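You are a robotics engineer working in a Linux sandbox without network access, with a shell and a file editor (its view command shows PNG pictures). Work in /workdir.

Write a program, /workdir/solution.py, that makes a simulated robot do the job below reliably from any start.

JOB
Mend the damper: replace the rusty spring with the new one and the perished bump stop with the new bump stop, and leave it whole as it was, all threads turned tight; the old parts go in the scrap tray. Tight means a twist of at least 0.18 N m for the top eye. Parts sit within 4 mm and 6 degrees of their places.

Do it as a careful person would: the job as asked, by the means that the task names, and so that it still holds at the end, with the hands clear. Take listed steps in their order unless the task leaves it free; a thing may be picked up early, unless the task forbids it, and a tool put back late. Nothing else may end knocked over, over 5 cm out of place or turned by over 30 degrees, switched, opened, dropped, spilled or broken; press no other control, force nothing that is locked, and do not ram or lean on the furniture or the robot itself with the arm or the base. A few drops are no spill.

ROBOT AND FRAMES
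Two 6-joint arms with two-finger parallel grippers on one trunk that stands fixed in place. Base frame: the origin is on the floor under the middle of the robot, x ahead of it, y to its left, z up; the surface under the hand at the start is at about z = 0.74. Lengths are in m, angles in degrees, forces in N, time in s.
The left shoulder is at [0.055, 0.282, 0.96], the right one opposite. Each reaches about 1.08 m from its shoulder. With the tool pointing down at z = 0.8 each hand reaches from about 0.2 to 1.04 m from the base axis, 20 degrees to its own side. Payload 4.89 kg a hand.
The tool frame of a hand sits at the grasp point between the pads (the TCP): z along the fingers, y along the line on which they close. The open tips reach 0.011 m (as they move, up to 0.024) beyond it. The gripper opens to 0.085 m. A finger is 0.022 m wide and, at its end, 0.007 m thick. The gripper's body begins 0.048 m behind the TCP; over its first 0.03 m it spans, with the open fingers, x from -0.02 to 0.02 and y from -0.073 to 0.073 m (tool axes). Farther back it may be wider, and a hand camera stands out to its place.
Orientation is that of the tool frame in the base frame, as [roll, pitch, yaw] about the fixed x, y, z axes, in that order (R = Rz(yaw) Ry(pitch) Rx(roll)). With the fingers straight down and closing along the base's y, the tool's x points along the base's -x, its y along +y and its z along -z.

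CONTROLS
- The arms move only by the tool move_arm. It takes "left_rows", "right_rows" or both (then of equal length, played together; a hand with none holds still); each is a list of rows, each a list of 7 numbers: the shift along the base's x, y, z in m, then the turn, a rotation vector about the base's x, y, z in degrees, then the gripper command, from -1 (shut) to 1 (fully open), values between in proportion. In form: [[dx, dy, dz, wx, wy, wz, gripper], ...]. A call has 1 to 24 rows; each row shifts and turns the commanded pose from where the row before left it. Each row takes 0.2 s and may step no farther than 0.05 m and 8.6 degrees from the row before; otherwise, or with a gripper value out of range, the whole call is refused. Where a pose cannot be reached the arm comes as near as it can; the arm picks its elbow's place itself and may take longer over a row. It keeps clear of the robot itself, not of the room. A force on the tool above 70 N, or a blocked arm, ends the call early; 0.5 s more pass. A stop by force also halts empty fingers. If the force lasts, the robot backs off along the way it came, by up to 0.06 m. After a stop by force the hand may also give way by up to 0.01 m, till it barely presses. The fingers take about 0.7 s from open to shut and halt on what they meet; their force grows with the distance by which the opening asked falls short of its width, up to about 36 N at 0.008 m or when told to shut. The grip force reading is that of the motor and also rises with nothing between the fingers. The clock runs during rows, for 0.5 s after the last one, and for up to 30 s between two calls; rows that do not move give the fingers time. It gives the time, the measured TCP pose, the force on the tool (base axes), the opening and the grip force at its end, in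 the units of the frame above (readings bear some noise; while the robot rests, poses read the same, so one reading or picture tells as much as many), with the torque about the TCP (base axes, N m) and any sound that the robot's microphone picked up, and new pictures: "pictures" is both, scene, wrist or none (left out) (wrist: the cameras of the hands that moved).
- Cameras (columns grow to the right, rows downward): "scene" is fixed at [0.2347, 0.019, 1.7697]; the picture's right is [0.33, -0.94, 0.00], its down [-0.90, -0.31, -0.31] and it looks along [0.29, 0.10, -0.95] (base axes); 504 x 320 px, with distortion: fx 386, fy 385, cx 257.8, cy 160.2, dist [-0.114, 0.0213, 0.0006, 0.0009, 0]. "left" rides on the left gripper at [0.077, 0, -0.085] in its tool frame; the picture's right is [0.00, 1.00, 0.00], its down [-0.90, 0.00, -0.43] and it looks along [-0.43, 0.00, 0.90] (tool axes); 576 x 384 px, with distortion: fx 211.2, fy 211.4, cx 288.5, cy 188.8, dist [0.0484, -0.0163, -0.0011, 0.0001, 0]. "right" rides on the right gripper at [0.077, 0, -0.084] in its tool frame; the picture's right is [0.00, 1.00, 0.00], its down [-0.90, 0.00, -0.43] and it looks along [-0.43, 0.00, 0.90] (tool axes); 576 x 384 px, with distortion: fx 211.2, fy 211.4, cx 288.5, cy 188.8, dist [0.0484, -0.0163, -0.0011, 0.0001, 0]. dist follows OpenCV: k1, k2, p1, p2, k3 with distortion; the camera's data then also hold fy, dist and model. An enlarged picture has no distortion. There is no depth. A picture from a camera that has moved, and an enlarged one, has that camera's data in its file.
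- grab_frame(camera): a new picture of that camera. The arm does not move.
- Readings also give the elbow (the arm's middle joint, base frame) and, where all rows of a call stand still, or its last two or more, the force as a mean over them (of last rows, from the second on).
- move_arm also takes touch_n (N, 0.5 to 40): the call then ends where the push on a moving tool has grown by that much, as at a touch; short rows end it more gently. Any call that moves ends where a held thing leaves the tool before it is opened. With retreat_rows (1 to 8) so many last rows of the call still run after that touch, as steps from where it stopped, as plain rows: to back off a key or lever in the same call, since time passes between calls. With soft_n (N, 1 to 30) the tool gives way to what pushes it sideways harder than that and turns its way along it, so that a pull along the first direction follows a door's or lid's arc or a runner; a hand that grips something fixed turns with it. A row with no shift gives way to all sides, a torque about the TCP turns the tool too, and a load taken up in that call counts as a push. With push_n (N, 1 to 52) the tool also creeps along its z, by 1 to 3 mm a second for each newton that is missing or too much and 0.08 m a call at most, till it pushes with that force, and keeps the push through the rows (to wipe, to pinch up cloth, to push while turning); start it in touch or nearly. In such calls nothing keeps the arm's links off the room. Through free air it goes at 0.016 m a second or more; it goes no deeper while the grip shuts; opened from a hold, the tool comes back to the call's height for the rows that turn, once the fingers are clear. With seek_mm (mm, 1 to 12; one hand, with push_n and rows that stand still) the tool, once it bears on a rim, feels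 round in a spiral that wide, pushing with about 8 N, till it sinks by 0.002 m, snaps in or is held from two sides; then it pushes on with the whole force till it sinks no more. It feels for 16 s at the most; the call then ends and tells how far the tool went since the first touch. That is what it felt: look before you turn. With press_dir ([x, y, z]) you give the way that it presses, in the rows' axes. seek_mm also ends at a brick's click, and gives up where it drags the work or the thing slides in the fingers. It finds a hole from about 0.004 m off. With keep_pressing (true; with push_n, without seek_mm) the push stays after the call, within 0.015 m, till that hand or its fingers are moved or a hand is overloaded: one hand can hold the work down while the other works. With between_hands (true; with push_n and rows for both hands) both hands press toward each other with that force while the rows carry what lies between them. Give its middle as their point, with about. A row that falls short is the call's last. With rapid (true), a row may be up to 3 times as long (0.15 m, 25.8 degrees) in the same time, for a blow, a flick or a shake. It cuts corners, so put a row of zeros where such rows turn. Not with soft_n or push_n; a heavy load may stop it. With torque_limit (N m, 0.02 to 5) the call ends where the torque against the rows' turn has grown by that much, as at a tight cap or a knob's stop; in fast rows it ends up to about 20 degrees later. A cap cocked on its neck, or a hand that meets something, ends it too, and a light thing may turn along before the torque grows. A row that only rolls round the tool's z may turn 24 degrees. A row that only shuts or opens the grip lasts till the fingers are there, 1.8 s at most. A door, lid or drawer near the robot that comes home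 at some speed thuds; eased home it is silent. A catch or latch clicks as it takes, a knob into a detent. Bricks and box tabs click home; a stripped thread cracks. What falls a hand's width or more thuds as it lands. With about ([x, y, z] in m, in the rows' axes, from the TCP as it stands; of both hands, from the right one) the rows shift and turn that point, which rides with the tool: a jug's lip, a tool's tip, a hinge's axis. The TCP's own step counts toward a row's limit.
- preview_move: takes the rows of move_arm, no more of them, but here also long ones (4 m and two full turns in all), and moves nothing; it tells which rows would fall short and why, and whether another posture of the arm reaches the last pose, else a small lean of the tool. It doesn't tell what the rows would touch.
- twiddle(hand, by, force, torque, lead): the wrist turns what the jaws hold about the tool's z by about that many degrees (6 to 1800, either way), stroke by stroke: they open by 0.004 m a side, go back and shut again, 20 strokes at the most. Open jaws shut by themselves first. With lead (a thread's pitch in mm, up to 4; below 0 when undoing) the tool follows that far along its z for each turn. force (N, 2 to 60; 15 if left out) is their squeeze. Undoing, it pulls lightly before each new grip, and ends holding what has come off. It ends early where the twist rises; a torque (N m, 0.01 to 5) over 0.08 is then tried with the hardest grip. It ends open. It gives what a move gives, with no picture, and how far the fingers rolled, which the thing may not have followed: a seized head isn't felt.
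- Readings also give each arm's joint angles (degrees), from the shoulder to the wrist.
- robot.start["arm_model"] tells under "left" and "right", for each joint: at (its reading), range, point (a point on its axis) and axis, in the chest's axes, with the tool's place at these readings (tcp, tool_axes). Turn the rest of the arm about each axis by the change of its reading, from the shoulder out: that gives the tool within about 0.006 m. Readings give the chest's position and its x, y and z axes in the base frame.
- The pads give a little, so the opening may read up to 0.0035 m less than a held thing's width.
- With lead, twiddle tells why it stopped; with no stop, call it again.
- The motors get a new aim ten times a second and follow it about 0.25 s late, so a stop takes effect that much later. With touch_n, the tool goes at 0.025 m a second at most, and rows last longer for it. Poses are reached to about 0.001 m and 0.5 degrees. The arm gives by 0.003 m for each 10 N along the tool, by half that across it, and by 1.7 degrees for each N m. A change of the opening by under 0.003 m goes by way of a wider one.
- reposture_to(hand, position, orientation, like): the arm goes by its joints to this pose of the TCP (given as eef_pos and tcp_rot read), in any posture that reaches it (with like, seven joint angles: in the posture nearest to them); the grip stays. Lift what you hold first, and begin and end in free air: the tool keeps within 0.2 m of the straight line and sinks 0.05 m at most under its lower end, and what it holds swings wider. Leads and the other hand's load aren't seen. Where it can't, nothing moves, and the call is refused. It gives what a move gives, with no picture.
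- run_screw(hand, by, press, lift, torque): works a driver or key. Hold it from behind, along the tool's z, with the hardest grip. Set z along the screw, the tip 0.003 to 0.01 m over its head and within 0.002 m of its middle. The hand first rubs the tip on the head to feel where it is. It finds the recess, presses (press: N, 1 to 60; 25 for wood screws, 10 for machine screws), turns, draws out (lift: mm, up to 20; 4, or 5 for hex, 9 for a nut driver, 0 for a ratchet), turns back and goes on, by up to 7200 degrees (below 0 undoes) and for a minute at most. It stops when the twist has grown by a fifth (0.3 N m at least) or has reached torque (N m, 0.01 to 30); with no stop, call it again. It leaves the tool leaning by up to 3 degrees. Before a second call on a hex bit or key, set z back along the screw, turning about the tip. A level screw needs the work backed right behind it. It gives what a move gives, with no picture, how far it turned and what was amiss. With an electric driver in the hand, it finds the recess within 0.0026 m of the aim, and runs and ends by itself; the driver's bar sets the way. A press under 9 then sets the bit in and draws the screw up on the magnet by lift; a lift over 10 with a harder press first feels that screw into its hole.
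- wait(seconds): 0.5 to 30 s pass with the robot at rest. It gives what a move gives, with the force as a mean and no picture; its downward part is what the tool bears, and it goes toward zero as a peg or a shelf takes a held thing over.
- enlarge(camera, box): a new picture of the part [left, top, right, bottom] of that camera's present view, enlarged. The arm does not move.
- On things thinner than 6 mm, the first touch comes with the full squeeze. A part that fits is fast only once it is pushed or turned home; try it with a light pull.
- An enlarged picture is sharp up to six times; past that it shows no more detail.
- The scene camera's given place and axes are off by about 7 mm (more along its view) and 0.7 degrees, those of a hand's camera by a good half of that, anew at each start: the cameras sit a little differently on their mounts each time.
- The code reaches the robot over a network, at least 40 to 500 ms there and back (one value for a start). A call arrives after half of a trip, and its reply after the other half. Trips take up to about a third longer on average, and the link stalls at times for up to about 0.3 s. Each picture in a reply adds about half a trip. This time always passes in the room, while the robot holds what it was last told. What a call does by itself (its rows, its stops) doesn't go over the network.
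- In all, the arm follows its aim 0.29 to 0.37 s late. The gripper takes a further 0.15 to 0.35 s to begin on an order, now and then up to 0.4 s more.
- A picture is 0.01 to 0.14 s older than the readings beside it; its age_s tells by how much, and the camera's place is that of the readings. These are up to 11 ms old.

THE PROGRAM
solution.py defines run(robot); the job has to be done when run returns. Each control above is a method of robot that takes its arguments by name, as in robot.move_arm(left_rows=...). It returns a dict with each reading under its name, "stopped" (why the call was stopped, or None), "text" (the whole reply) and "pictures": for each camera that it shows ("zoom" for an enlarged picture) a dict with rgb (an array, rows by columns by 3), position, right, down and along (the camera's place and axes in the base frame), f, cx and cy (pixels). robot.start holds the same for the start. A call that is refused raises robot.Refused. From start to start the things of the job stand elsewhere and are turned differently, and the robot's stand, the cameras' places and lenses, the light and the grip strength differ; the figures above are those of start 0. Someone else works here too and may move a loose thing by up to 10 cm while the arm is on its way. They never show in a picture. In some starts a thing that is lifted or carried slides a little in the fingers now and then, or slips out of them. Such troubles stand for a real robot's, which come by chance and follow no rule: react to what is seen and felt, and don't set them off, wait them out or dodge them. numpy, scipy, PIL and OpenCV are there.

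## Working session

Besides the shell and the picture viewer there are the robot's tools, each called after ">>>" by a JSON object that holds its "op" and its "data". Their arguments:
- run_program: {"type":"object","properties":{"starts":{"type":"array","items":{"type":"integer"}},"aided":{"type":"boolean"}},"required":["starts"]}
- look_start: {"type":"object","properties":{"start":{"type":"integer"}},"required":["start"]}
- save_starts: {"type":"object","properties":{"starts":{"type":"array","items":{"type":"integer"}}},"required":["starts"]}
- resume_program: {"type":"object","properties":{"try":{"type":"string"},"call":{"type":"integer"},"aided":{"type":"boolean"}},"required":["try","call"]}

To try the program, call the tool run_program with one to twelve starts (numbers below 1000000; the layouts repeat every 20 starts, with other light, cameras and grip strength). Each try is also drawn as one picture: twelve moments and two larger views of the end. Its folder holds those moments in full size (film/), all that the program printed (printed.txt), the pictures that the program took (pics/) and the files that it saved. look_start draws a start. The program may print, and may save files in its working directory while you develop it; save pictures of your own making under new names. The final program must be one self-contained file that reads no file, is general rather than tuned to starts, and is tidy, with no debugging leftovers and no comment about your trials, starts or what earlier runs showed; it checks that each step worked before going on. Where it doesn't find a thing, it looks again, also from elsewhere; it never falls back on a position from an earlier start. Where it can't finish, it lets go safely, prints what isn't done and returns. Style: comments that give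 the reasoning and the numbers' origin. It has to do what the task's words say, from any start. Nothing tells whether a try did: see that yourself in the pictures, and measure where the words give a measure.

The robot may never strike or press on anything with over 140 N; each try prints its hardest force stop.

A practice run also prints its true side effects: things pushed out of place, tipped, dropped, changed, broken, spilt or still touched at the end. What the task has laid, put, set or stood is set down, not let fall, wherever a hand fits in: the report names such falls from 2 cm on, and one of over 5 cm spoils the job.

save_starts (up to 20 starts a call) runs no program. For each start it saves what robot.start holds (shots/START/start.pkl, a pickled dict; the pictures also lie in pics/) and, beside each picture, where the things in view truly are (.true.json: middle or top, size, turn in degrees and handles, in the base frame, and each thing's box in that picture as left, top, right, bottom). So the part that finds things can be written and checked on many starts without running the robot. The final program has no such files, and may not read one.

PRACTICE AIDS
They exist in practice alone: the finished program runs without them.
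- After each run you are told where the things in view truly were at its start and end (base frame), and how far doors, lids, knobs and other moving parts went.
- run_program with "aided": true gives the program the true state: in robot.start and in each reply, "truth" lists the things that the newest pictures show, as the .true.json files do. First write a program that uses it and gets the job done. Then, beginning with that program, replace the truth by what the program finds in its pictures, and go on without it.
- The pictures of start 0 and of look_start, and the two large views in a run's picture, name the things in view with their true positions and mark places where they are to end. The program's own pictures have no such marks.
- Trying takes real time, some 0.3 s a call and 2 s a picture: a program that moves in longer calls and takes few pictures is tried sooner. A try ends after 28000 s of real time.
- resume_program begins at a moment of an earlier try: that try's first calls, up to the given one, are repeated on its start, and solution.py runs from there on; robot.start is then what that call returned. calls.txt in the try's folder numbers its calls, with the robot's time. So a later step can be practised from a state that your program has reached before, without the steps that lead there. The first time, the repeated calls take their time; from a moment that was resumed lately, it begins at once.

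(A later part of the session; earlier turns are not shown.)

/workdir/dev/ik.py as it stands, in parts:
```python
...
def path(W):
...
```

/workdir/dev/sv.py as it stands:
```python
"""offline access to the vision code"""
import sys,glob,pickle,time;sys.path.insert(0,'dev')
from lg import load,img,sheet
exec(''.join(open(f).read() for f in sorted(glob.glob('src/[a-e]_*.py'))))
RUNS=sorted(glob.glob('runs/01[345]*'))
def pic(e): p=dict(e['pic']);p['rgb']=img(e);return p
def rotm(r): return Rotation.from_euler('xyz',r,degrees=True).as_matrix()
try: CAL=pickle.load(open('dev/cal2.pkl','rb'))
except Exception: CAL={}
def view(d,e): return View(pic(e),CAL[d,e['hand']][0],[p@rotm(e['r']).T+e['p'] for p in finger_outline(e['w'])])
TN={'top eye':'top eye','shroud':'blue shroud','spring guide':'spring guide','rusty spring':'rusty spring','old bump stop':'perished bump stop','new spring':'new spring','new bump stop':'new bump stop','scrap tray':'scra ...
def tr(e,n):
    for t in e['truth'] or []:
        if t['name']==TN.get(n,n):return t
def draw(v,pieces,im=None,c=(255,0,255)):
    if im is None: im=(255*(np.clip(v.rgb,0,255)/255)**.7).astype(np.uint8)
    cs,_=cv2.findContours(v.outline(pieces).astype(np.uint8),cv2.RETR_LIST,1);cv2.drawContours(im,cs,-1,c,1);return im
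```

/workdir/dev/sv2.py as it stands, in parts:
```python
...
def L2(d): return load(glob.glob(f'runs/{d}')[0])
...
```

```bash
cd /workdir && cat dev/harness.py && cat dev/build.sh && cat dev/drops.py && cat dev/sv2.py && cat dev/ed.py
```

```text
# ======================= dev harness (not part of the final program) =======================
import sys,pickle,time,traceback
TN={'top eye':'top eye','shroud':'blue shroud','spring guide':'spring guide','rusty spring':'rusty spring','old bump stop':'perished bump stop','new spring':'new spring','new bump stop':'new bump stop','scrap tray':'scrap tray'}
TRUTH={};LOG=[];NOW=[0.0,0];STACK=[]
np.set_printoptions(precision=1,suppress=True,linewidth=200)
def say(*a): print(f'{NOW[0]:6.1f} #{NOW[1]:<4d}'+' '*len(STACK),*a)
class Proxy:
    def __init__(s,r): s._r=r;s.start=r.start;s.Refused=r.Refused;s.eat(r.start)
    def eat(s,rep):
        if 't' in rep: NOW[0]=rep['t']
        for t in rep.get('truth') or []:
            if 'centre' in t and t['name'] in TN.values():
                o=TRUTH.get(t['name']);held=[TN[h.load.part.name] for h in HANDS if h.load]
                if o and t['name'] not in held and not o.get('held') and np.linalg.norm(np.subtract(o['centre'],t['centre']))>0.006: say('MOVED',t['name'],o['centre'],t['centre'],'tilt',t['tilt'])
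                TRUTH[t['name']]=dict(t,held=t['name'] in held)
    def __getattr__(s,n):
        f=getattr(s._r,n)
        def g(**k):
            rep=f(**k);NOW[1]+=1;s.eat(rep);s.rep=rep
            if n=='move_arm':
                t=' | '.join(l for l in rep['text'].split('\n') if not l.startswith(('left_','right_','chest','t:','right joints','left joints')))
                if t and 'as was asked' not in t and 'torque grew' not in t: say('>>',t[:230])
            return rep
        return g
HANDS=[]
def err(thing):
    t=TRUTH.get(TN.get(thing.name))
    if thing.pose is None: return 'none'
    if not t: return str(thing.pose)
    s=f"err {(thing.pose[:3]-t['centre'])*1e3} rest {thing.pose[4:]} tilt {t['tilt']}"
    if thing.keyed: s+=f" yaw {wrap(thing.pose[3]-t['yaw']-(90 if 'tray' in thing.name else 0),180):.1f}"
    return s
def fmt(x):
    if isinstance(x,Thing): return x.name
    if isinstance(x,Hand): return x.side
    if isinstance(x,Grip): return f'G({x.place*1e3} y{x.yaw:.0f} t{x.tilt:.0f} o{x.opening*1e3:.0f} d{x.down_tilt:.0f} p{int(x.plain)})'
    if isinstance(x,(float,np.floating)): return f'{x:.4f}'
    if isinstance(x,(bool,np.bool_,int,str)): return str(x)
    return ''
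def hook(cls,name,pre=False,post=None):
    f=getattr(cls,name)
    def g(self,*a,**k):
        label=name+' '+' '.join(filter(None,map(fmt,a)))
        if pre: say('>',label)
        STACK.append(name);t0=time.process_time()
        try: r=f(self,*a,**k)
        finally: STACK.pop()
        x=post(self,r,*a) if post else ''
        if x is not None: say(label,'->',fmt(r),x,f'cpu {time.process_time()-t0:.1f}' if time.process_time()-t0>3 else '')
        return r
    setattr(cls,name,g)
for n in('move','survey','make_room','check_tray','withdraw'): hook(Job,n,True,lambda *a:None)
hook(Job,'find_damper',post=lambda s,r:err(s.shroud))
hook(Job,'measure_axis',post=lambda s,r,h:err(s.eye))
hook(Job,'find',post=lambda s,r,h,t,*a:err(t))
hook(Job,'confirm',post=lambda s,r,h,t:None if r else err(t))
hook(Job,'feel_top')
hook(Job,'thread_on',post=lambda s,r,h,*a:f'xy {(h.place[:2]-h.axis)*1e3}')
hook(Job,'take',post=lambda s,r,h,t:f'w {h.width}')
hook(Job,'tighten',post=lambda s,r,h:f'yaw {h.yaw:.1f} T {h.twist}')
hook(Job,'turn_in',post=lambda s,r,h,y:f'yaw {h.yaw:.1f} T {h.twist} z {h.place[2]}' if r else None)
hook(Bench,'choose')
hook(Bench,'candidates',post=lambda s,r,t,*a:str([np.r_[p[:2]*1e3,p[3:]].round().tolist() for p in r[:4]])+' true '+str(TRUTH.get(TN[t.name],{}).get('centre')))
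hook(Bench,'refresh',post=lambda s,r,*a:'; '.join(t.name+' '+err(t) for t in r) or None)
def rf(s,r,t,v,tol):
    if 'refresh' in STACK: return None
    if r is None: return 'NONE '+err(t)
    if tol>0.005: p=t.pose;t.pose=r;x=err(t);t.pose=p;return x
hook(Bench,'refit',post=rf)
_vinit=View.__init__
def vinit(v,p,mount,fingers=()):
    q=dict(p);q['rgb']=cv2.imencode('.png',p['rgb'])[1];B=JOB[0].bench;s=min(HANDS,key=lambda h:np.linalg.norm(h.place-p['position']))
    LOG.append(dict(tag='/'.join(STACK),call=NOW[1],hand=s.side,pic=q,truth=s.robot.rep.get('truth'),mount=mount,fingers=[f.astype(np.float32) for f in fingers],p=s.place,axes=s.axes,w=s.width,
        poses={t.name:t.pose.copy() for t in B.known()},card=B.card,z=B.z,cells=(B.clutter,B.open_cells)))
    _vinit(v,p,mount,fingers)
View.__init__=vinit
JOB=[];_init=Job.__init__
def init(s,r): _init(s,r);JOB[:]=[s];HANDS[:]=[s.right,s.left]
Job.__init__=init
_run=run
def run(robot):
    out=sys.stdout;sys.stdout=open('out.txt','w',buffering=1)
    try: _run(Proxy(robot))
    except Exception: traceback.print_exc(file=sys.stdout)
    finally:
        pickle.dump(LOG,open('log.pkl','wb'));say('end');sys.stdout=out
        print(''.join(l for l in open('out.txt') if l[:1].isalpha() or 'MOVED' in l)[-900:])
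#!/bin/bash
# build.sh [final | extra files]
cd /workdir
if [ "$1" = final ]; then cat src/[a-e]_*.py > solution.py; else cat src/[a-e]_*.py dev/harness.py "$@" > solution.py; fi
python -c "import ast;ast.parse(open('solution.py').read())" && wc -l solution.py


# ---- forced drops (dev only): let go of a part once, at a random moment of a carry ----
DROPPED={};_play=Hand.play;RNG=[]
def play(s,rows,**o):
    if not RNG:
        seed=int(abs(s.robot.start['right_eef_pos'][0]*1e4+s.robot.start['left_eef_pos'][1]*1e6));RNG.append(np.random.default_rng(seed+SEED))
        names=[p.name for p in s.bench.parts];RNG.append({n:int(RNG[0].integers(1,3)) if n in('top eye','shroud','spring guide') else 1 for n in RNG[0].choice(WHICH or names,NDROP,replace=False)});say('will drop',RNG[1])
    if s.load and not o and len(rows)>5 and not getattr(s.load,'counted',0) and s.load.grip.plain and any(np.abs(r[:2]).max()>.003 for r in rows):
        s.load.counted=1;n=s.load.part.name;DROPPED[n]=DROPPED.get(n,0)+1
        if RNG[1].get(n)==DROPPED[n]:
            k=int(RNG[0].integers(2,len(rows)));_play(s,rows[:k]);load=s.load;say('FORCED DROP',n,s.place*1e3)
            s.jaws(s.width+0.006);s.jaws(0);raise Slipped(f'the {n} was dropped')
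    return _play(s,rows,**o)
Hand.play=play
"""offline access to logs of the harness"""
from sv import *
def L2(d): return load(glob.glob(f'runs/{d}')[0])
def view2(e): return View(pic(e),e['mount'],e['fingers'])
def bench2(e):
    B=Bench();B.z=e['z'];B.card=e['card'];B.clutter,B.open_cells=e['cells']
    for t in (*B.parts,B.tray,B.plate,B.damper): t.pose=e['poses'].get(t.name)
    return B
def thing(B,n): return [t for t in (*B.parts,B.tray,B.plate,B.damper) if t.name==n][0]
def bright(v): return (255*(np.clip(v.rgb,0,255)/255)**.7).astype(np.uint8)
if __name__=='__main__':
    # sv2.py run from to [colour] : the pictures of those calls with known outlines
    L=L2(sys.argv[1]);ims=[];lab=[]
    for e in L:
        if int(sys.argv[2])<=e['call']<=int(sys.argv[3]):
            v=view2(e);B=bench2(e);im=bright(v)
            for t in B.known(): draw(v,t.placed(t.pose),im)
            ims.append(im);lab.append(f"{e['call']} {e['tag'][-40:]}")
            if len(sys.argv)>4: ims.append((255*colour_share(v.rgb,sys.argv[4])*v.seen).astype(np.uint8));lab.append('')
    sheet(ims,'pics/v.png',2 if len(ims)<5 else 3,1 if len(ims)<10 else .7,labels=lab)
def sub(f,old,new,n=1):
    p='/workdir/src/'+{'a':'a_geometry','b':'b_vision','c':'c_hand','d':'d_bench','e':'e_job','h':'../dev/harness'}[f]+'.py'
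    s=open(p).read();assert s.count(old)==n,(f,s.count(old),old[:80]);open(p,'w').write(s.replace(old,new))
def cut(f,start,end,new):
    p='/workdir/src/'+{'a':'a_geometry','b':'b_vision','c':'c_hand','d':'d_bench','e':'e_job','h':'../dev/harness'}[f]+'.py'
    s=open(p).read();assert s.count(start)==1,(f,s.count(start),start);i=s.index(start);j=s.index(end,i+1) if end else len(s);open(p,'w').write(s[:i]+new+s[j:])
```

```bash
cd /workdir && cut -c1-220 runs/020_start16/out.txt | head -150
```

```text
   0.0 #0    > survey 
   7.9 #5     find_damper  ->  err [-1.8  1.9 -0.3] rest [0. 0.] tilt 0 
  49.1 #24    measure_axis left ->  err [-0.3  0.7  0.4] rest [0. 0.] tilt 0 yaw -0.2 
  90.0 #43    measure_axis right ->  err [0.7 0.6 0.4] rest [0. 0.] tilt 0 yaw 0.1 
  99.1 #48    feel_top right top eye 0.0200 -> 0.0002  
  99.1 #48    candidates scrap tray 0.4500 0.4500 ->  [[442.0, 193.0, 186.0, 0.0, 0.0]] true [0.441, 0.191, 0.755] 
  99.1 #48    candidates new spring 0.4500 0.4500 ->  [[654.0, -41.0, 0.0, 0.0, 0.0]] true [0.652, -0.042, 0.799] 
  99.1 #48    candidates new bump stop 0.4500 0.4500 ->  [[572.0, -180.0, 0.0, 0.0, 0.0]] true [0.571, -0.181, 0.75] 
  99.1 #48   > move right top eye
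 229.8 #124   take right top eye ->  w 0.0178 
 229.8 #125   choose right top eye -> G([425.7  40.6 770.2] y90 t0 o34 d0 p1)  
 257.4 #138   find right top eye ->  err [ 1.3 -0.   0.2] rest [0. 0.] tilt 0 yaw 1.9 
 257.4 #138  > move right shroud
 279.0 #150   take right shroud ->  w 0.0432 
 279.0 #151   choose right shroud -> G([445.7 -69.4 796.2] y90 t0 o60 d0 p1)  
 309.6 #164   find right shroud ->  err [ 0.9  0.3 -0. ] rest [0. 0.] tilt 0 
 309.6 #164  > move right spring guide
 323.3 #171   take right spring guide ->  w 0.0362 
 323.3 #172   choose right spring guide -> G([ 470.7 -179.4  771.2] y90 t0 o52 d0 p1)  
 330.5 #175    candidates scrap tray 0.1300 0.4500 ->  [[457.0, 201.0, 185.0, 0.0, 0.0]] true [0.441, 0.191, 0.755] 
 330.5 #175   refresh  ->  scrap tray err [16.2  9.8  0.2] rest [0. 0.] tilt 0 yaw -0.5 
 339.3 #179   find right scrap tray ->  err [0.4 0.8 0.2] rest [0. 0.] tilt 0 yaw -0.1 
Going on after a setback: the scrap tray has been moved.
 339.3 #180   choose right spring guide -> G([ 470.7 -179.4  771.2] y90 t0 o52 d0 p1)  
 346.1 #182    candidates scrap tray 0.1300 0.4500 ->  [[468.0, 202.0, 186.0, 0.0, 0.0]] true [0.441, 0.191, 0.755] 
 346.1 #182   refresh  ->  scrap tray err [26.7 10.5  0.2] rest [0. 0.] tilt 0 yaw -0.1 
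 354.8 #186    confirm right scrap tray -> False err [26.7 10.5  0.2] rest [0. 0.] tilt 0 yaw -0.1 
 362.1 #190    candidates scrap tray 0.2500 0.2700 ->  [[441.0, 192.0, 6.0, 0.0, 0.0]] true [0.441, 0.191, 0.755] 
 369.5 #194   find right scrap tray ->  err [0.1 0.9 0.2] rest [0. 0.] tilt 0 yaw -0.2 
Going on after a setback: the scrap tray has been moved.
 369.5 #195   choose right spring guide -> G([ 470.7 -179.4  771.2] y90 t0 o52 d0 p1)  
 376.2 #197    candidates scrap tray 0.1300 0.4500 ->  [[462.0, 201.0, 186.0, 0.0, 0.0]] true [0.441, 0.191, 0.755] 
 376.2 #197   refresh  ->  scrap tray err [20.6 10.1  0.2] rest [0. 0.] tilt 0 yaw -0.3 
 385.2 #201    confirm right scrap tray -> False err [20.6 10.1  0.2] rest [0. 0.] tilt 0 yaw -0.3 
 392.8 #205    candidates scrap tray 0.2500 0.2700 ->  [[441.0, 192.0, 186.0, 0.0, 0.0]] true [0.441, 0.191, 0.755] 
 400.2 #209   find right scrap tray ->  err [0.1 0.8 0.2] rest [0. 0.] tilt 0 yaw -0.2 
Going on after a setback: the scrap tray has been moved.
 400.2 #210   choose right spring guide -> G([ 470.7 -179.4  771.2] y90 t0 o52 d0 p1)  
 407.1 #212    candidates scrap tray 0.1300 0.4500 ->  [[441.0, 199.0, 6.0, 0.0, 0.0]] true [0.441, 0.191, 0.755] 
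 407.1 #212   refresh  ->  scrap tray err [0.3 8.1 0.2] rest [0. 0.] tilt 0 yaw 0.0 
 416.1 #216   find right scrap tray ->  err [0.2 1.1 0.2] rest [0. 0.] tilt 0 yaw -0.2 
Going on after a setback: the scrap tray has been moved.
 416.1 #217   choose right spring guide -> G([ 470.7 -179.4  771.2] y90 t0 o52 d0 p1)  
 422.8 #219    candidates scrap tray 0.1300 0.4500 ->  [[453.0, 200.0, 186.0, 0.0, 0.0]] true [0.441, 0.191, 0.755] 
 422.8 #219   refresh  ->  scrap tray err [12.5  9.3  0.2] rest [0. 0.] tilt 0 yaw 0.2 
 431.8 #223   find right scrap tray ->  err [0.3 0.8 0.2] rest [0. 0.] tilt 0 yaw -0.2 
Going on after a setback: the scrap tray has been moved.
 431.8 #224   choose right spring guide -> G([ 470.7 -179.4  771.2] y90 t0 o52 d0 p1)  
 438.5 #226    candidates scrap tray 0.1300 0.4500 ->  [[456.0, 200.0, 185.0, 0.0, 0.0]] true [0.441, 0.191, 0.755] 
 438.5 #226   refresh  ->  scrap tray err [14.6  9.4  0.2] rest [0. 0.] tilt 0 yaw -0.9 
 447.3 #230   find right scrap tray ->  err [0.1 0.9 0.2] rest [0. 0.] tilt 0 yaw -0.2 
Going on after a setback: the scrap tray has been moved.
 447.3 #231   choose right spring guide -> G([ 470.7 -179.4  771.2] y90 t0 o52 d0 p1)  
 454.0 #233    candidates scrap tray 0.1300 0.4500 ->  [[462.0, 201.0, 185.0, 0.0, 0.0]] true [0.441, 0.191, 0.755] 
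 454.0 #233   refresh  ->  scrap tray err [20.6 10.4  0.2] rest [0. 0.] tilt 0 yaw -0.6 
 463.0 #237    confirm right scrap tray -> False err [20.6 10.4  0.2] rest [0. 0.] tilt 0 yaw -0.6 
 470.1 #241    candidates scrap tray 0.2500 0.2700 ->  [[441.0, 192.0, 186.0, 0.0, 0.0]] true [0.441, 0.191, 0.755] 
 477.5 #245   find right scrap tray ->  err [0.2 0.9 0.2] rest [0. 0.] tilt 0 yaw -0.2 
Going on after a setback: the scrap tray has been moved.
 477.5 #246   choose right spring guide -> G([ 470.7 -179.4  771.2] y90 t0 o52 d0 p1)  
 484.2 #248    candidates scrap tray 0.1300 0.4500 ->  [[461.0, 201.0, 185.0, 0.0, 0.0]] true [0.441, 0.191, 0.755] 
 484.2 #248   refresh  ->  scrap tray err [20.2 10.1  0.2] rest [0. 0.] tilt 0 yaw -1.0 
 493.1 #252    confirm right scrap tray -> False err [20.2 10.1  0.2] rest [0. 0.] tilt 0 yaw -1.0 
 500.4 #256    candidates scrap tray 0.2500 0.2700 ->  [[441.0, 192.0, 6.0, 0.0, 0.0]] true [0.441, 0.191, 0.755] 
 507.7 #260   find right scrap tray ->  err [0.  0.9 0.2] rest [0. 0.] tilt 0 yaw -0.1 
Going on after a setback: the scrap tray has been moved.
 507.7 #261   choose right spring guide -> G([ 470.7 -179.4  771.2] y90 t0 o52 d0 p1)  
 514.5 #263    candidates scrap tray 0.1300 0.4500 ->  [[461.0, 201.0, 186.0, 0.0, 0.0]] true [0.441, 0.191, 0.755] 
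 514.5 #263   refresh  ->  scrap tray err [20.3 10.   0.2] rest [0. 0.] tilt 0 yaw -0.4 
 523.5 #267    confirm right scrap tray -> False err [20.3 10.   0.2] rest [0. 0.] tilt 0 yaw -0.4 
 530.9 #271    candidates scrap tray 0.2500 0.2700 ->  [[441.0, 192.0, 186.0, 0.0, 0.0]] true [0.441, 0.191, 0.755] 
 538.4 #275   find right scrap tray ->  err [0.1 0.9 0.2] rest [0. 0.] tilt 0 yaw -0.1 
Going on after a setback: the scrap tray has been moved.
 538.4 #276   choose right spring guide -> G([ 470.7 -179.4  771.2] y90 t0 o52 d0 p1)  
 545.2 #278    candidates scrap tray 0.1300 0.4500 ->  [[466.0, 202.0, 6.0, 0.0, 0.0]] true [0.441, 0.191, 0.755] 
 545.2 #278   refresh  ->  scrap tray err [25.3 10.6  0.2] rest [0. 0.] tilt 0 yaw 0.1 
 554.0 #282    confirm right scrap tray -> False err [25.3 10.6  0.2] rest [0. 0.] tilt 0 yaw 0.1 
 561.3 #286    candidates scrap tray 0.2500 0.2700 ->  [[441.0, 192.0, 6.0, 0.0, 0.0]] true [0.441, 0.191, 0.755] 
 568.6 #290   find right scrap tray ->  err [0.1 1.  0.2] rest [0. 0.] tilt 0 yaw -0.2 
Going on after a setback: the scrap tray has been moved.
 568.6 #291   choose right spring guide -> G([ 470.7 -179.4  771.2] y90 t0 o52 d0 p1)  
 575.3 #293    candidates scrap tray 0.1300 0.4500 ->  [[469.0, 202.0, 186.0, 0.0, 0.0]] true [0.441, 0.191, 0.755] 
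 575.3 #293   refresh  ->  scrap tray err [27.7 10.9  0.2] rest [0. 0.] tilt 0 yaw -0.2 
 584.4 #297    confirm right scrap tray -> False err [27.7 10.9  0.2] rest [0. 0.] tilt 0 yaw -0.2 
 591.7 #301     candidates shroud 0.1300 0.4500 ->  [[450.0, -74.0, 0.0, 0.0, 0.0]] true [0.446, -0.069, 0.779] 
 591.7 #301    candidates scrap tray 0.2500 0.2700 ->  [[441.0, 192.0, 6.0, 0.0, 0.0]] true [0.441, 0.191, 0.755] 
 599.3 #305   find right scrap tray ->  err [0.  0.9 0.2] rest [0. 0.] tilt 0 yaw -0.2 
Going on after a setback: the scrap tray has been moved.
 599.3 #306   choose right spring guide -> G([ 470.7 -179.4  771.2] y90 t0 o52 d0 p1)  
 606.1 #308    candidates scrap tray 0.1300 0.4500 ->  [[453.0, 200.0, 6.0, 0.0, 0.0]] true [0.441, 0.191, 0.755] 
 606.1 #308   refresh  ->  scrap tray err [12.   8.9  0.2] rest [0. 0.] tilt 0 yaw -0.2 
 615.2 #312   find right scrap tray ->  err [0.2 0.9 0.2] rest [0. 0.] tilt 0 yaw -0.2 
Going on after a setback: the scrap tray has been moved.
 615.2 #313   choose right spring guide -> G([ 470.7 -179.4  771.2] y90 t0 o52 d0 p1)  
 622.1 #315    candidates scrap tray 0.1300 0.4500 ->  [[450.0, 200.0, 186.0, 0.0, 0.0]] true [0.441, 0.191, 0.755] 
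 622.1 #315   refresh  ->  scrap tray err [9.1 9.1 0.2] rest [0. 0.] tilt 0 yaw -0.5 
 631.1 #319   find right scrap tray ->  err [0.3 0.8 0.2] rest [0. 0.] tilt 0 yaw -0.2 
Going on after a setback: the scrap tray has been moved.
 631.1 #320   choose right spring guide -> G([ 470.7 -179.4  771.2] y90 t0 o52 d0 p1)  
 637.9 #322    candidates scrap tray 0.1300 0.4500 ->  [[465.0, 202.0, 5.0, 0.0, 0.0]] true [0.441, 0.191, 0.755] 
 637.9 #322   refresh  ->  scrap tray err [23.8 10.6  0.2] rest [0. 0.] tilt 0 yaw -0.8 
 647.1 #326    confirm right scrap tray -> False err [23.8 10.6  0.2] rest [0. 0.] tilt 0 yaw -0.8 
 654.3 #330    candidates scrap tray 0.2500 0.2700 ->  [[441.0, 192.0, 6.0, 0.0, 0.0]] true [0.441, 0.191, 0.755] 
 661.7 #334   find right scrap tray ->  err [0.2 1.  0.2] rest [0. 0.] tilt 0 yaw -0.1 
Going on after a setback: the scrap tray has been moved.
Stopped: the spring guide could not be put in its place.
Not done: take off the spring guide; lay the rusty spring in the tray; lay the old bump stop in the tray; fit the new bump stop; fit the new spring; fit the spring guide; fit the shroud; screw the top eye tight; check th
 661.7 #334  > withdraw 
 661.7 #335   choose right spring guide -> G([ 470.7 -179.4  771.2] y90 t0 o52 d0 p1)  
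 668.5 #337    candidates scrap tray 0.1300 0.4500 ->  [[463.0, 201.0, 186.0, 0.0, 0.0]] true [0.441, 0.191, 0.755] 
 668.5 #337   refresh  ->  scrap tray err [21.6 10.4  0.2] rest [0. 0.] tilt 0 yaw 0.0 
 677.6 #341    confirm right scrap tray -> False err [21.6 10.4  0.2] rest [0. 0.] tilt 0 yaw 0.0 
 684.9 #345    candidates scrap tray 0.2500 0.2700 ->  [[441.0, 192.0, 186.0, 0.0, 0.0]] true [0.441, 0.191, 0.755] 
 692.3 #349   find right scrap tray ->  err [0.1 0.9 0.2] rest [0. 0.] tilt 0 yaw -0.2 
While letting go: the scrap tray has been moved.
 694.6 #350   >> heard: thud
 700.8 #352  end
```

```bash
cd /workdir && cut -c1-200 runs/020_start10/out.txt | grep -n -B8 -A10 "no longer where" | head -90; echo ------; cut -c1-240 runs/020_start14/out.txt | tail -60
```

```text
51- 605.6 #304   take right spring guide ->  w 0.0361 
52- 619.8 #310   thread_on right spring guide 90 -> 0.0006 xy [-0.1  0.8] 
53- 628.5 #316   feel_top right spring guide 0.0030 -> -0.0001  
54- 628.5 #316  > move right shroud
55- 636.4 #320    find right shroud ->  err [-0.9 -0.5 -0.1] rest [0. 0.] tilt 0 
56- 636.4 #322    choose right shroud -> G([ 724.1 -282.5  796.1] y-45 t0 o66 d0 p1)  
57- 644.1 #326    MOVED blue shroud [0.725, -0.282, 0.779] [0.759, -0.369, 0.779] tilt 0
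58- 644.1 #327    refit shroud 0.0080 ->  NONE err [-34.9  86.5  -0.1] rest [0. 0.] tilt 0 
59:Going on after a setback: the shroud is no longer where it was.
60- 659.5 #334     confirm right shroud -> False err [-34.9  86.5  -0.1] rest [0. 0.] tilt 0 
61- 666.5 #338      candidates rusty spring 0.1300 0.4500 ->  [] true [0.635, 0.084, 0.761] 
62- 666.5 #338     candidates shroud 0.2500 0.2700 ->  [[759.0, -370.0, 0.0, 0.0, 0.0]] true [0.759, -0.369, 0.779] 
63- 674.6 #342    find right shroud ->  err [-1.  -0.6 -0.1] rest [0. 0.] tilt 0 
64- 674.6 #343     candidates rusty spring 0.1300 0.4500 ->  [] true [0.635, 0.084, 0.761] 
65- 674.6 #343     candidates old bump stop 0.1300 0.4500 ->  [] true [0.726, 0.09, 0.754] 
66- 674.6 #344    choose right shroud -> G([ 758.  -369.6  796.1] y45 t0 o66 d0 p1)  
67- 681.3 #348    refit shroud 0.0080 ->  err [-0.7  0.4 -0.1] rest [0. 0.] tilt 0 
68- 693.7 #354   take right shroud ->  w 0.0443 
69- 713.9 #360    >> the right tool went since the first touch: [-0.0012, 0.0005, -0.0004] | stopped in row 3 (right hand): it sank and bears again, or is held from two sides; the commanded pose is now t
--
71- 725.2 #368   feel_top right shroud 0.0030 -> -0.0000  
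72- 725.2 #368  > move right top eye
73- 733.1 #372    find right top eye ->  err [-0.4  0.1  0.1] rest [0. 0.] tilt 0 yaw 11.3 
74- 733.1 #373     candidates rusty spring 0.1300 0.4500 ->  [[640.0, 84.0, 186.0, 90.0, 0.0]] true [0.635, 0.084, 0.761] 
75- 733.1 #373    refresh  ->  rusty spring err [ 5.2 -0.2  0.5] rest [90.  0.] tilt 90 
76- 733.1 #374    choose right top eye -> G([ 524.6 -174.9  770.1] y-79 t0 o45 d0 p1)  
77- 742.6 #378    refit top eye 0.0080 ->  err [-0.7  0.8  0.1] rest [0. 0.] tilt 0 yaw 4.8 
78- 750.2 #383    refit top eye 0.0040 ->  NONE err [-0.7  0.8  0.1] rest [0. 0.] tilt 0 yaw 4.8 
79:Going on after a setback: the top eye is no longer where it was.
80- 771.9 #391    find right top eye ->  err [-0.3  0.   0.1] rest [0. 0.] tilt 0 yaw 12.5 
81- 771.9 #392     candidates rusty spring 0.1300 0.4500 ->  [] true [0.635, 0.084, 0.761] 
82- 771.9 #393    choose right top eye -> G([ 524.7 -175.   770.1] y103 t0 o45 d0 p1)  
83- 783.0 #398    refit top eye 0.0080 ->  err [-0.7  0.2  0.1] rest [0. 0.] tilt 0 yaw 7.4 
84- 794.3 #404   take right top eye ->  w 0.0176 
85- 809.3 #410    >> the right tool went since the first touch: [0.0, 0.0, -0.0001] | stopped in row 3 (right hand): it sank and bears again, or is held from two sides; the commanded pose is now the meas
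86- 809.3 #410   thread_on right top eye 113.9765 -> 0.0051 xy [0.5 1.1] 
87- 898.6 #454   turn_in right -66.0235 -> True yaw -64.7 T -0.11 z 0.9615 
88- 909.1 #464   tighten right -> True yaw -88.6 T 0.38 
89- 921.0 #472   feel_top right top eye 0.0030 -> -0.0002  
------
   0.0 #0    > survey 
   7.4 #5     find_damper  ->  err [ 3.2  2.8 -0.3] rest [0. 0.] tilt 0 
  45.9 #24    measure_axis left ->  err [-0.7 -0.2  0.4] rest [0. 0.] tilt 0 yaw 0.1 
  85.8 #44    measure_axis right ->  err [0.6 0.9 0.4] rest [0. 0.] tilt 0 yaw -0.9 
  97.5 #52    feel_top right top eye 0.0200 -> -0.0001  
  97.5 #52    candidates scrap tray 0.4500 0.4500 ->  [[555.0, 211.0, 199.0, 0.0, 0.0]] true [0.555, 0.21, 0.755] 
  97.5 #52    candidates new spring 0.4500 0.4500 ->  [[612.0, 7.0, 0.0, 0.0, 0.0], [692.0, -362.0, 89.0, 90.0, 0.0]] true [0.613, 0.007, 0.799] 
  97.5 #52    candidates new bump stop 0.4500 0.4500 ->  [[669.0, -75.0, 0.0, 0.0, 0.0]] true [0.669, -0.076, 0.75] 
  97.5 #52   > move right top eye
 248.8 #143   take right top eye ->  w 0.0175 
 248.8 #144   choose right top eye -> G([425.6  40.9 769.9] y90 t0 o34 d0 p1)  
 251.8 #145   >> heard: thud | stopped in row 9 (right hand): the held thing left the tool; the commanded pose is now the measured one
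Going on after a setback: the top eye slipped out of the fingers.
 260.5 #150     candidates top eye 0.2500 0.2700 ->  [] true [0.179, 0.128, 0.755] 
 267.4 #154      candidates new spring 0.1300 0.4500 ->  [[620.0, 9.0, 0.0, 0.0, 0.0], [656.0, 12.0, 5.0, 90.0, 0.0]] true [0.613, 0.007, 0.799] 
 267.4 #154     refresh  ->  new spring err [ 6.9  1.5 -0.1] rest [0. 0.] tilt 0 
 267.4 #154     candidates top eye 0.2500 0.2700 ->  [[184.0, -65.0, 159.0, 0.0, 0.0]] true [0.179, 0.128, 0.755] 
 275.1 #158     confirm right top eye -> False err [   5.  -192.8    5.9] rest [0. 0.] tilt 35 yaw 65.5 
 283.4 #162      candidates new spring 0.1300 0.4500 ->  [[613.0, 7.0, 0.0, 0.0, 0.0]] true [0.613, 0.007, 0.799] 
 283.4 #162     refresh  ->  new spring err [-0.   0.1 -0.1] rest [0. 0.] tilt 0 
 283.4 #162     candidates top eye 0.2500 0.2700 ->  [] true [0.179, 0.128, 0.755] 
 295.8 #167     candidates top eye 0.2500 0.2700 ->  [[184.0, 377.0, 84.0, 0.0, 0.0]] true [0.179, 0.128, 0.755] 
 303.2 #171     confirm right top eye -> False err [  5.3 249.2   5.9] rest [0. 0.] tilt 35 yaw -9.9 
 314.1 #176     candidates top eye 0.2500 0.2700 ->  [] true [0.179, 0.128, 0.755] 
 325.7 #181     candidates top eye 0.2500 0.2700 ->  [[751.0, 486.0, 112.0, 0.0, 0.0]] true [0.179, 0.128, 0.755] 
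 334.2 #185     confirm right top eye -> False err [572.4 357.5   5.9] rest [0. 0.] tilt 35 yaw 18.2 
 345.9 #190     candidates top eye 0.2500 0.2700 ->  [[593.0, -296.0, -7.0, 0.0, 0.0], [480.0, -305.0, 1.0, 0.0, 0.0]] true [0.179, 0.128, 0.755] 
 353.9 #194     confirm right top eye -> False err [ 414.  -423.8    5.9] rest [0. 0.] tilt 36 yaw 78.9 
 361.1 #198     confirm right top eye -> False err [ 300.6 -432.6    5.9] rest [0. 0.] tilt 36 yaw 85.9 
 372.4 #203     candidates top eye 0.2500 0.2700 ->  [] true [0.179, 0.128, 0.755] 
 384.0 #208     candidates top eye 0.2500 0.2700 ->  [[547.0, -664.0, -111.0, 86.0, 0.0], [482.0, -300.0, 33.0, 0.0, 0.0]] true [0.179, 0.128, 0.755] 
 392.8 #212     confirm right top eye -> False err [ 367.9 -792.4   -2.1] rest [86.  0.] tilt 35 yaw -25.5 
 401.6 #216     confirm right top eye -> False err [ 302.8 -427.9    5.9] rest [0. 0.] tilt 35 yaw -61.8 
 412.7 #221     candidates top eye 0.2500 0.2700 ->  [[635.0, 421.0, 49.0, 0.0, 0.0]] true [0.179, 0.128, 0.755] 
 420.6 #225     confirm right top eye -> False err [456.5 293.    5.9] rest [0. 0.] tilt 35 yaw -46.3 
 431.8 #230     candidates top eye 0.2500 0.2700 ->  [[529.0, -674.0, 201.0, 86.0, 0.0], [533.0, -366.0, 85.0, 0.0, 0.0], [592.0, -306.0, -1.0, 0.0, 0.0]] true [0.179, 0.128, 0.755] 
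 440.3 #234     confirm right top eye -> False err [ 349.6 -802.3   -2.1] rest [86.  0.] tilt 35 yaw -74.8 
 448.6 #238     confirm right top eye -> False err [ 354.4 -494.3    5.9] rest [0. 0.] tilt 35 yaw -10.9 
 456.0 #242     confirm right top eye -> False err [ 413.3 -433.9    5.9] rest [0. 0.] tilt 35 yaw 83.5 
Stopped: the top eye is not to be found.
Not done: take off the top eye; take off the shroud; take off the spring guide; lay the rusty spring in the tray; lay the old bump stop in the tray; fit the new bump stop; fit the new spring; fit the spring guide; fit the shroud; screw the 
 456.0 #242  > withdraw 
 462.1 #245  end
```

```bash
cd /workdir && ls runs/020_start14 runs/020_start14/film; cut -c1-200 runs/020_start5/out.txt | tail -70
```

```text
runs/020_start14:
calls.txt
film
film.png
log.pkl
out.txt
pics
printed.txt
solution.py

runs/020_start14/film:
00_0s.png
01_23s.png
02_51s.png
03_78s.png
04_100s.png
05_129s.png
06_152s.png
07_192s.png
08_242s.png
09_307s.png
10_388s.png
11_462s.png
 248.4 #134   find right top eye ->  err [ 0.2 -0.3 -0.1] rest [0. 0.] tilt 0 yaw 0.7 
 248.4 #134  > move right shroud
 267.5 #144   take right shroud ->  w 0.0431 
 267.5 #145   choose right shroud -> G([ 550.3 -130.4  795.9] y90 t0 o60 d0 p1)  
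 299.0 #159   find right shroud ->  err [ 1.4 -0.7 -0.3] rest [0. 0.] tilt 0 
 299.0 #159  > move right spring guide
 312.9 #166   take right spring guide ->  w 0.0359 
 312.9 #167   choose right spring guide -> G([ 730.3 -140.4  770.9] y90 t0 o52 d0 p1)  
 346.3 #183   find right spring guide ->  err [ 0.9 -0.3  0.4] rest [0. 0.] tilt 0 
 346.3 #183  > move left rusty spring
 378.6 #195   take left rusty spring ->  w 0.0349 
 378.6 #196   choose left rusty spring -> G([539.8 165.4 772.2] y-10 t25 o51 d0 p1)  
 417.6 #212   find left rusty spring ->  err [1.9 0.4 0.3] rest [90.  0.] tilt 90 
 417.6 #212  > move left old bump stop
 435.6 #222   take left old bump stop ->  w 0.0222 
 435.6 #223   choose left old bump stop -> G([662.1 144.6 769.9] y-10 t0 o38 d0 p1)  
 463.9 #236   find left old bump stop ->  err [ 0.9  0.9 -0.1] rest [0. 0.] tilt 0 
 463.9 #236  > move right new bump stop
 477.8 #241    find right new bump stop ->  err [-0.  -0.7 -0.1] rest [0. 0.] tilt 0 
 477.8 #243    choose right new bump stop -> G([748.   37.3 765.9] y75 t0 o44 d0 p1)  
 489.5 #249    refit new bump stop 0.0080 ->  err [-0.2 -0.8 -0.1] rest [0. 0.] tilt 0 
 503.5 #258   take right new bump stop ->  w 0.0222 
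 520.5 #264    >> the right tool went since the first touch: [-0.0008, 0.0001, -0.06] | stopped in row 3 (right hand): it sank and bears again, or is held from two sides; the commanded pose is now the
 521.8 #265   thread_on right new bump stop 90 -> -0.0011 xy [ 0.1 -0.3] 
 531.6 #272   feel_top right new bump stop 0.0030 -> 0.0005  
 531.6 #272  > move right new spring
 539.6 #276    find right new spring ->  err [ 0.3 -0.2 -0.1] rest [0. 0.] tilt 0 
 539.6 #278    choose right new spring -> G([ 640.3 -194.2  837.9] y-45 t0 o57 d0 p1)  
 546.5 #283    refit new spring 0.0080 ->  err [-0.4 -0.2 -0.1] rest [0. 0.] tilt 0 
 560.1 #291   take right new spring ->  w 0.0345 
 579.7 #298   thread_on right new spring 90 -> 0.0002 xy [0.9 0.4] 
 588.5 #304   feel_top right new spring 0.0030 -> 0.0003  
 588.5 #304  > move right spring guide
 596.4 #308    find right spring guide ->  err [ 1.  -0.5  0.4] rest [0. 0.] tilt 0 
 596.4 #310    choose right spring guide -> G([ 731.  -141.5  770.9] y-45 t0 o58 d0 p1)  
 608.7 #317    refit spring guide 0.0080 ->  err [ 1.1 -1.3  0.4] rest [0. 0.] tilt 0 
 624.9 #328   take right spring guide ->  w 0.0359 
 657.3 #335    >> the right tool went since the first touch: [-0.0007, 0.0004, -0.0006]
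 658.5 #336   thread_on right spring guide 90 -> 0.0008 xy [-1.1  1.6] 
 669.8 #344   feel_top right spring guide 0.0030 -> -0.0000  
 669.8 #344  > move right shroud
 677.7 #348    find right shroud ->  err [ 1.3 -0.8 -0.3] rest [0. 0.] tilt 0 
 677.7 #349     candidates rusty spring 0.1300 0.4500 ->  [[565.0, 170.0, 164.0, 90.0, 0.0]] true [0.568, 0.165, 0.761] 
 677.7 #349    refresh  ->  rusty spring err [-2.7  4.6  0.3] rest [90.  0.] tilt 90 
 677.7 #350    choose right shroud -> G([ 552.3 -130.8  795.9] y-45 t0 o66 d0 p1)  
 684.3 #354    refit shroud 0.0080 ->  err [ 2.4 -2.5 -0.3] rest [0. 0.] tilt 0 
 696.5 #360   take right shroud ->  w 0.0445 
 717.7 #367    >> the right tool went since the first touch: [-0.0005, 0.0039, -0.0656] | stopped in row 3 (right hand): it sank and bears again, or is held from two sides; the commanded pose is now t
 724.2 #369    >> the right tool went since the first touch: [0.0, 0.0006, -0.0076] | stopped in row 3 (right hand): it sank and bears again, or is held from two sides; the commanded pose is now the m
 725.4 #370   thread_on right shroud 90 -> -0.0001 xy [-0.3  4. ] 
 738.0 #377   feel_top right shroud 0.0030 -> 0.0002  
 738.0 #377  > move right top eye
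 745.9 #381    find right top eye ->  err [ 0.5 -0.3 -0.1] rest [0. 0.] tilt 0 yaw 2.0 
 745.9 #382     candidates rusty spring 0.1300 0.4500 ->  [[572.0, 162.0, 171.0, 90.0, 0.0]] true [0.568, 0.165, 0.761] 
 745.9 #382    refresh  ->  rusty spring err [ 4.3 -2.6  0.3] rest [90.  0.] tilt 90 
 745.9 #383    choose right top eye -> G([526.5 -30.3 769.9] y-88 t0 o45 d0 p1)  
 758.6 #390    refit top eye 0.0080 ->  err [ 0.2 -0.6 -0.1] rest [0. 0.] tilt 0 yaw 1.3 
 768.8 #395   take right top eye ->  w 0.0177 
 788.6 #402    >> the right tool went since the first touch: [0.0, 0.0001, 0.0] | stopped in row 3 (right hand): it sank and bears again, or is held from two sides; the commanded pose is now the measu
 788.6 #402   thread_on right top eye 113.7730 -> 0.0074 xy [-0.5  1.1] 
 878.4 #447   turn_in right -66.2270 -> True yaw -64.6 T -0.1 z 0.9616 
 890.0 #458   tighten right -> True yaw -90.7 T 0.53 
 901.3 #466   feel_top right top eye 0.0030 -> 0.0001  
 901.3 #466  > check_tray 
 914.0 #471   find left scrap tray ->  err [ 0.3  0.9 -0.1] rest [0. 0.] tilt 0 yaw 0.4 
 921.0 #475   find left rusty spring ->  err [2.1 0.5 0.3] rest [90.  0.] tilt 90 
 928.6 #479   find left old bump stop ->  err [ 0.9  1.2 -0.1] rest [0. 0.] tilt 0 
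The damper is mended and the old parts are in the tray.
 928.6 #479  > withdraw 
 936.0 #482  end
```

View /workdir/runs/020_start14/film/11_462s.png

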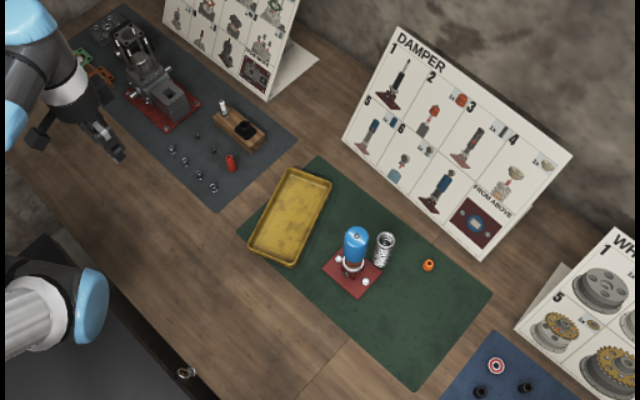

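```bash
cd /workdir && python dev/sv2.py 020_start14 146 166 && sed -n 140,147p runs/020_start14/calls.txt | cut -c1-400
```

```text
140 244.3 s move_arm
141 246.8 s move_arm
142 247.9 s move_arm
143 248.8 s move_arm
144 249.1 s preview_move
145 251.8 s move_arm
146 253.2 s move_arm
147 256.2 s move_arm
```

```bash
cd /workdir && for s in 5 14 16; do echo == $s; grep -n -B3 -A4 "left the tool" runs/019_start$s/out.txt | cut -c1-230 | head -30; done; python - <<'E'
import sys;sys.path.insert(0,'dev')
from sv2 import *
for d in ('019_start5','019_start14','019_start16','020_start14'):
    L=L2(d);print(d,L[30]['poses'].get('damper'))
E
```

```text
== 5
9- 104.7 #54   > unscrew 
10- 241.1 #137   comes_off right -> True z 0.9749 
11- 241.1 #137  > move right top eye
12: 243.3 #138   >> heard: thud | stopped in row 8 (right hand): the held thing left the tool; the commanded pose is now the measured one
13-Trying again: the top eye slipped out of the fingers.
14- 253.1 #144    find right top eye ->  err [ 284.8 -121.5   -2.3] rest [92. 90.] tilt 86 yaw -67.0 
15-Trying again: the right hand has no room for the top eye.
16- 262.7 #150    find right top eye ->  err [285.8 -80.2  -2.3] rest [92. 90.] tilt 86 yaw -73.8 
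== 14
10- 235.0 #137   comes_off right -> True z 0.9767 
11- 235.0 #137  > move right top eye
12- 237.1 #138   MOVED scrap tray [0.555, 0.21, 0.755] [0.552, 0.217, 0.755] tilt 0
13: 237.1 #138   >> heard: thud | stopped in row 8 (right hand): the held thing left the tool; the commanded pose is now the measured one
14-Trying again: the top eye slipped out of the fingers.
15- 246.7 #144    find right top eye ->  err [ 155.3 -125.5    0.7] rest [92. 90.] tilt 94 yaw -40.0 
16-Trying again: the right hand has no room for the top eye.
17- 255.7 #150    find right top eye ->  err [ 155.3 -125.8    0.7] rest [92. 90.] tilt 94 yaw -40.5 
== 16
10- 224.9 #121   comes_off right -> True z 0.9761 
11- 224.9 #121  > move right top eye
12- 227.2 #122   MOVED new spring [0.652, -0.042, 0.799] [0.682, -0.049, 0.8] tilt 5
13: 227.2 #122   >> heard: thud | stopped in row 8 (right hand): the held thing left the tool; the commanded pose is now the measured one
14-Trying again: the top eye slipped out of the fingers.
15- 237.3 #128      search new spring 0.1300 -> True err [ 1.2  1.1 -0.1] rest [0. 0.] tilt 0 
16- 237.3 #128    find right top eye ->  err [-0.5  2.8  2.9] rest [86.  0.] tilt 94 yaw -87.6 
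17-Trying again: the right hand has no room for the top eye.
019_start5 [ 0.65551892 -0.01625996  0.83941549  0.          0.          0.        ]
019_start14 [0.55553595 0.03589088 0.83941549 0.         0.         0.        ]
019_start16 [0.55544405 0.03530357 0.83941549 0.         0.         0.        ]
020_start14 [5.55633023e-01 3.59368910e-02 8.39415494e-01 8.90859869e+01
 0.00000000e+00 0.00000000e+00]
```

```bash
cd /workdir && python - <<'E'
import sys;sys.path.insert(0,'dev')
from sv2 import *
for d,c in (('019_start5',138),('019_start14',138),('019_start16',122),('020_start14',145)):
    L=L2(d);print(d)
    n=0
    for e in L:
        if e['call']>c:
            t=[t for t in e['truth'] if t['name']=='top eye']
            print('  ',e['call'],e['p'].round(3),[(x['centre'],x['tilt']) for x in t]);n+=1
            if n>3:break
E
grep -n "choose" runs/019_start5/out.txt runs/019_start14/out.txt runs/019_start16/out.txt | head -8 | cut -c1-200; grep -n "def park" -A25 dev/src_v1/e_job.py | head -60
```

```text
019_start5
   142 [ 0.627 -0.044  1.089] [([0.37, 0.086, 0.753], 86)]
   144 [0.627 0.012 1.09 ] [([0.37, 0.086, 0.753], 86)]
   148 [ 0.626 -0.007  1.089] [([0.37, 0.086, 0.753], 86)]
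   150 [ 0.626 -0.064  1.091] [([0.37, 0.086, 0.753], 86)]
019_start14
   142 [0.527 0.007 1.088] [([0.402, 0.181, 0.75], 94)]
   144 [0.528 0.065 1.09 ] [([0.402, 0.181, 0.75], 94)]
   148 [0.53  0.084 1.09 ] [([0.402, 0.181, 0.75], 94)]
   150 [0.528 0.026 1.09 ] [([0.402, 0.181, 0.75], 94)]
019_start16
   126 [0.526 0.007 1.091] [([0.638, -0.037, 0.75], 94)]
   128 [0.528 0.063 1.089] [([0.638, -0.037, 0.75], 94)]
   132 [ 0.609 -0.006  1.09 ] [([0.638, -0.037, 0.75], 94)]
   134 [ 0.609 -0.062  1.09 ] [([0.638, -0.037, 0.75], 94)]
020_start14
   148 [0.404 0.019 1.021] [([0.179, 0.128, 0.755], 35)]
   150 [0.404 0.062 1.018] [([0.179, 0.128, 0.755], 35)]
   152 [0.33  0.058 1.02 ] [([0.179, 0.128, 0.755], 35)]
   154 [0.33  0.014 1.02 ] [([0.179, 0.128, 0.755], 35)]
235:    def park(self, hand, part):
236-        """Stand the load on a free spot."""
237-        bench, load = self.bench, hand.load
238-        bench.refresh(hand.look_round(bench.under(bench.damper.pose[:2] - [0.05, 0.12 * hand.mirror]), 0.27))
239-        # Tilted far back, the arm only reaches the bench from the robot's side.
240-        best_yaw = hand.mirror * (160 if load.grip.down_tilt < -45 else 90)
241-        self.set_down(hand, part, bench.choose(hand, part, (
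242-            load.release(spot, bench.z, yaw, 0.002 * rank + 2e-5 * abs(yaw - best_yaw))
243-            for rank, spot in enumerate(bench.free_spots(part, hand)) for yaw in hand.yaws())))
244-        return True
245-
246-    def scrap(self, hand, part):
247-        """Lay the load in the tray: the spring toward the near end, which leaves the far one free."""
248-        bench, tray, load = self.bench, self.bench.tray, hand.load
249-        self.find(hand, tray, tray.pose)
250-        along = wrap(tray.pose[3], 180)
251-        if part is self.old_spring:
252-            spots, yaws = [(-0.025, 0), (-0.01, 0), (0.01, 0)], hand.yaws(along, 180)
253-        else:
254-            spots, yaws = [(x, y) for x in (0.07, 0.08, -0.075, 0.035, -0.035, 0) for y in (0, -0.02, 0.02)], hand.yaws(along, 90)
255-        grip = bench.choose(hand, part, (
256-            load.release(tray.pose[:3] + euler(along) @ [x, y, 0], bench.z + TRAY_FLOOR, yaw, 1e-4 * rank + 2e-5 * abs(yaw))
257-            for rank, (x, y) in enumerate(spots) for yaw in yaws))
258-        self.set_down(hand, part, grip, lambda: bench.is_still_there(tray, hand.look(), 0.02))
259-        return bench.in_tray(part.pose)
260-
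```

```bash
cd /workdir && python dev/sv2.py 020_start10 378 383 steel
```

```text
(no output)
```

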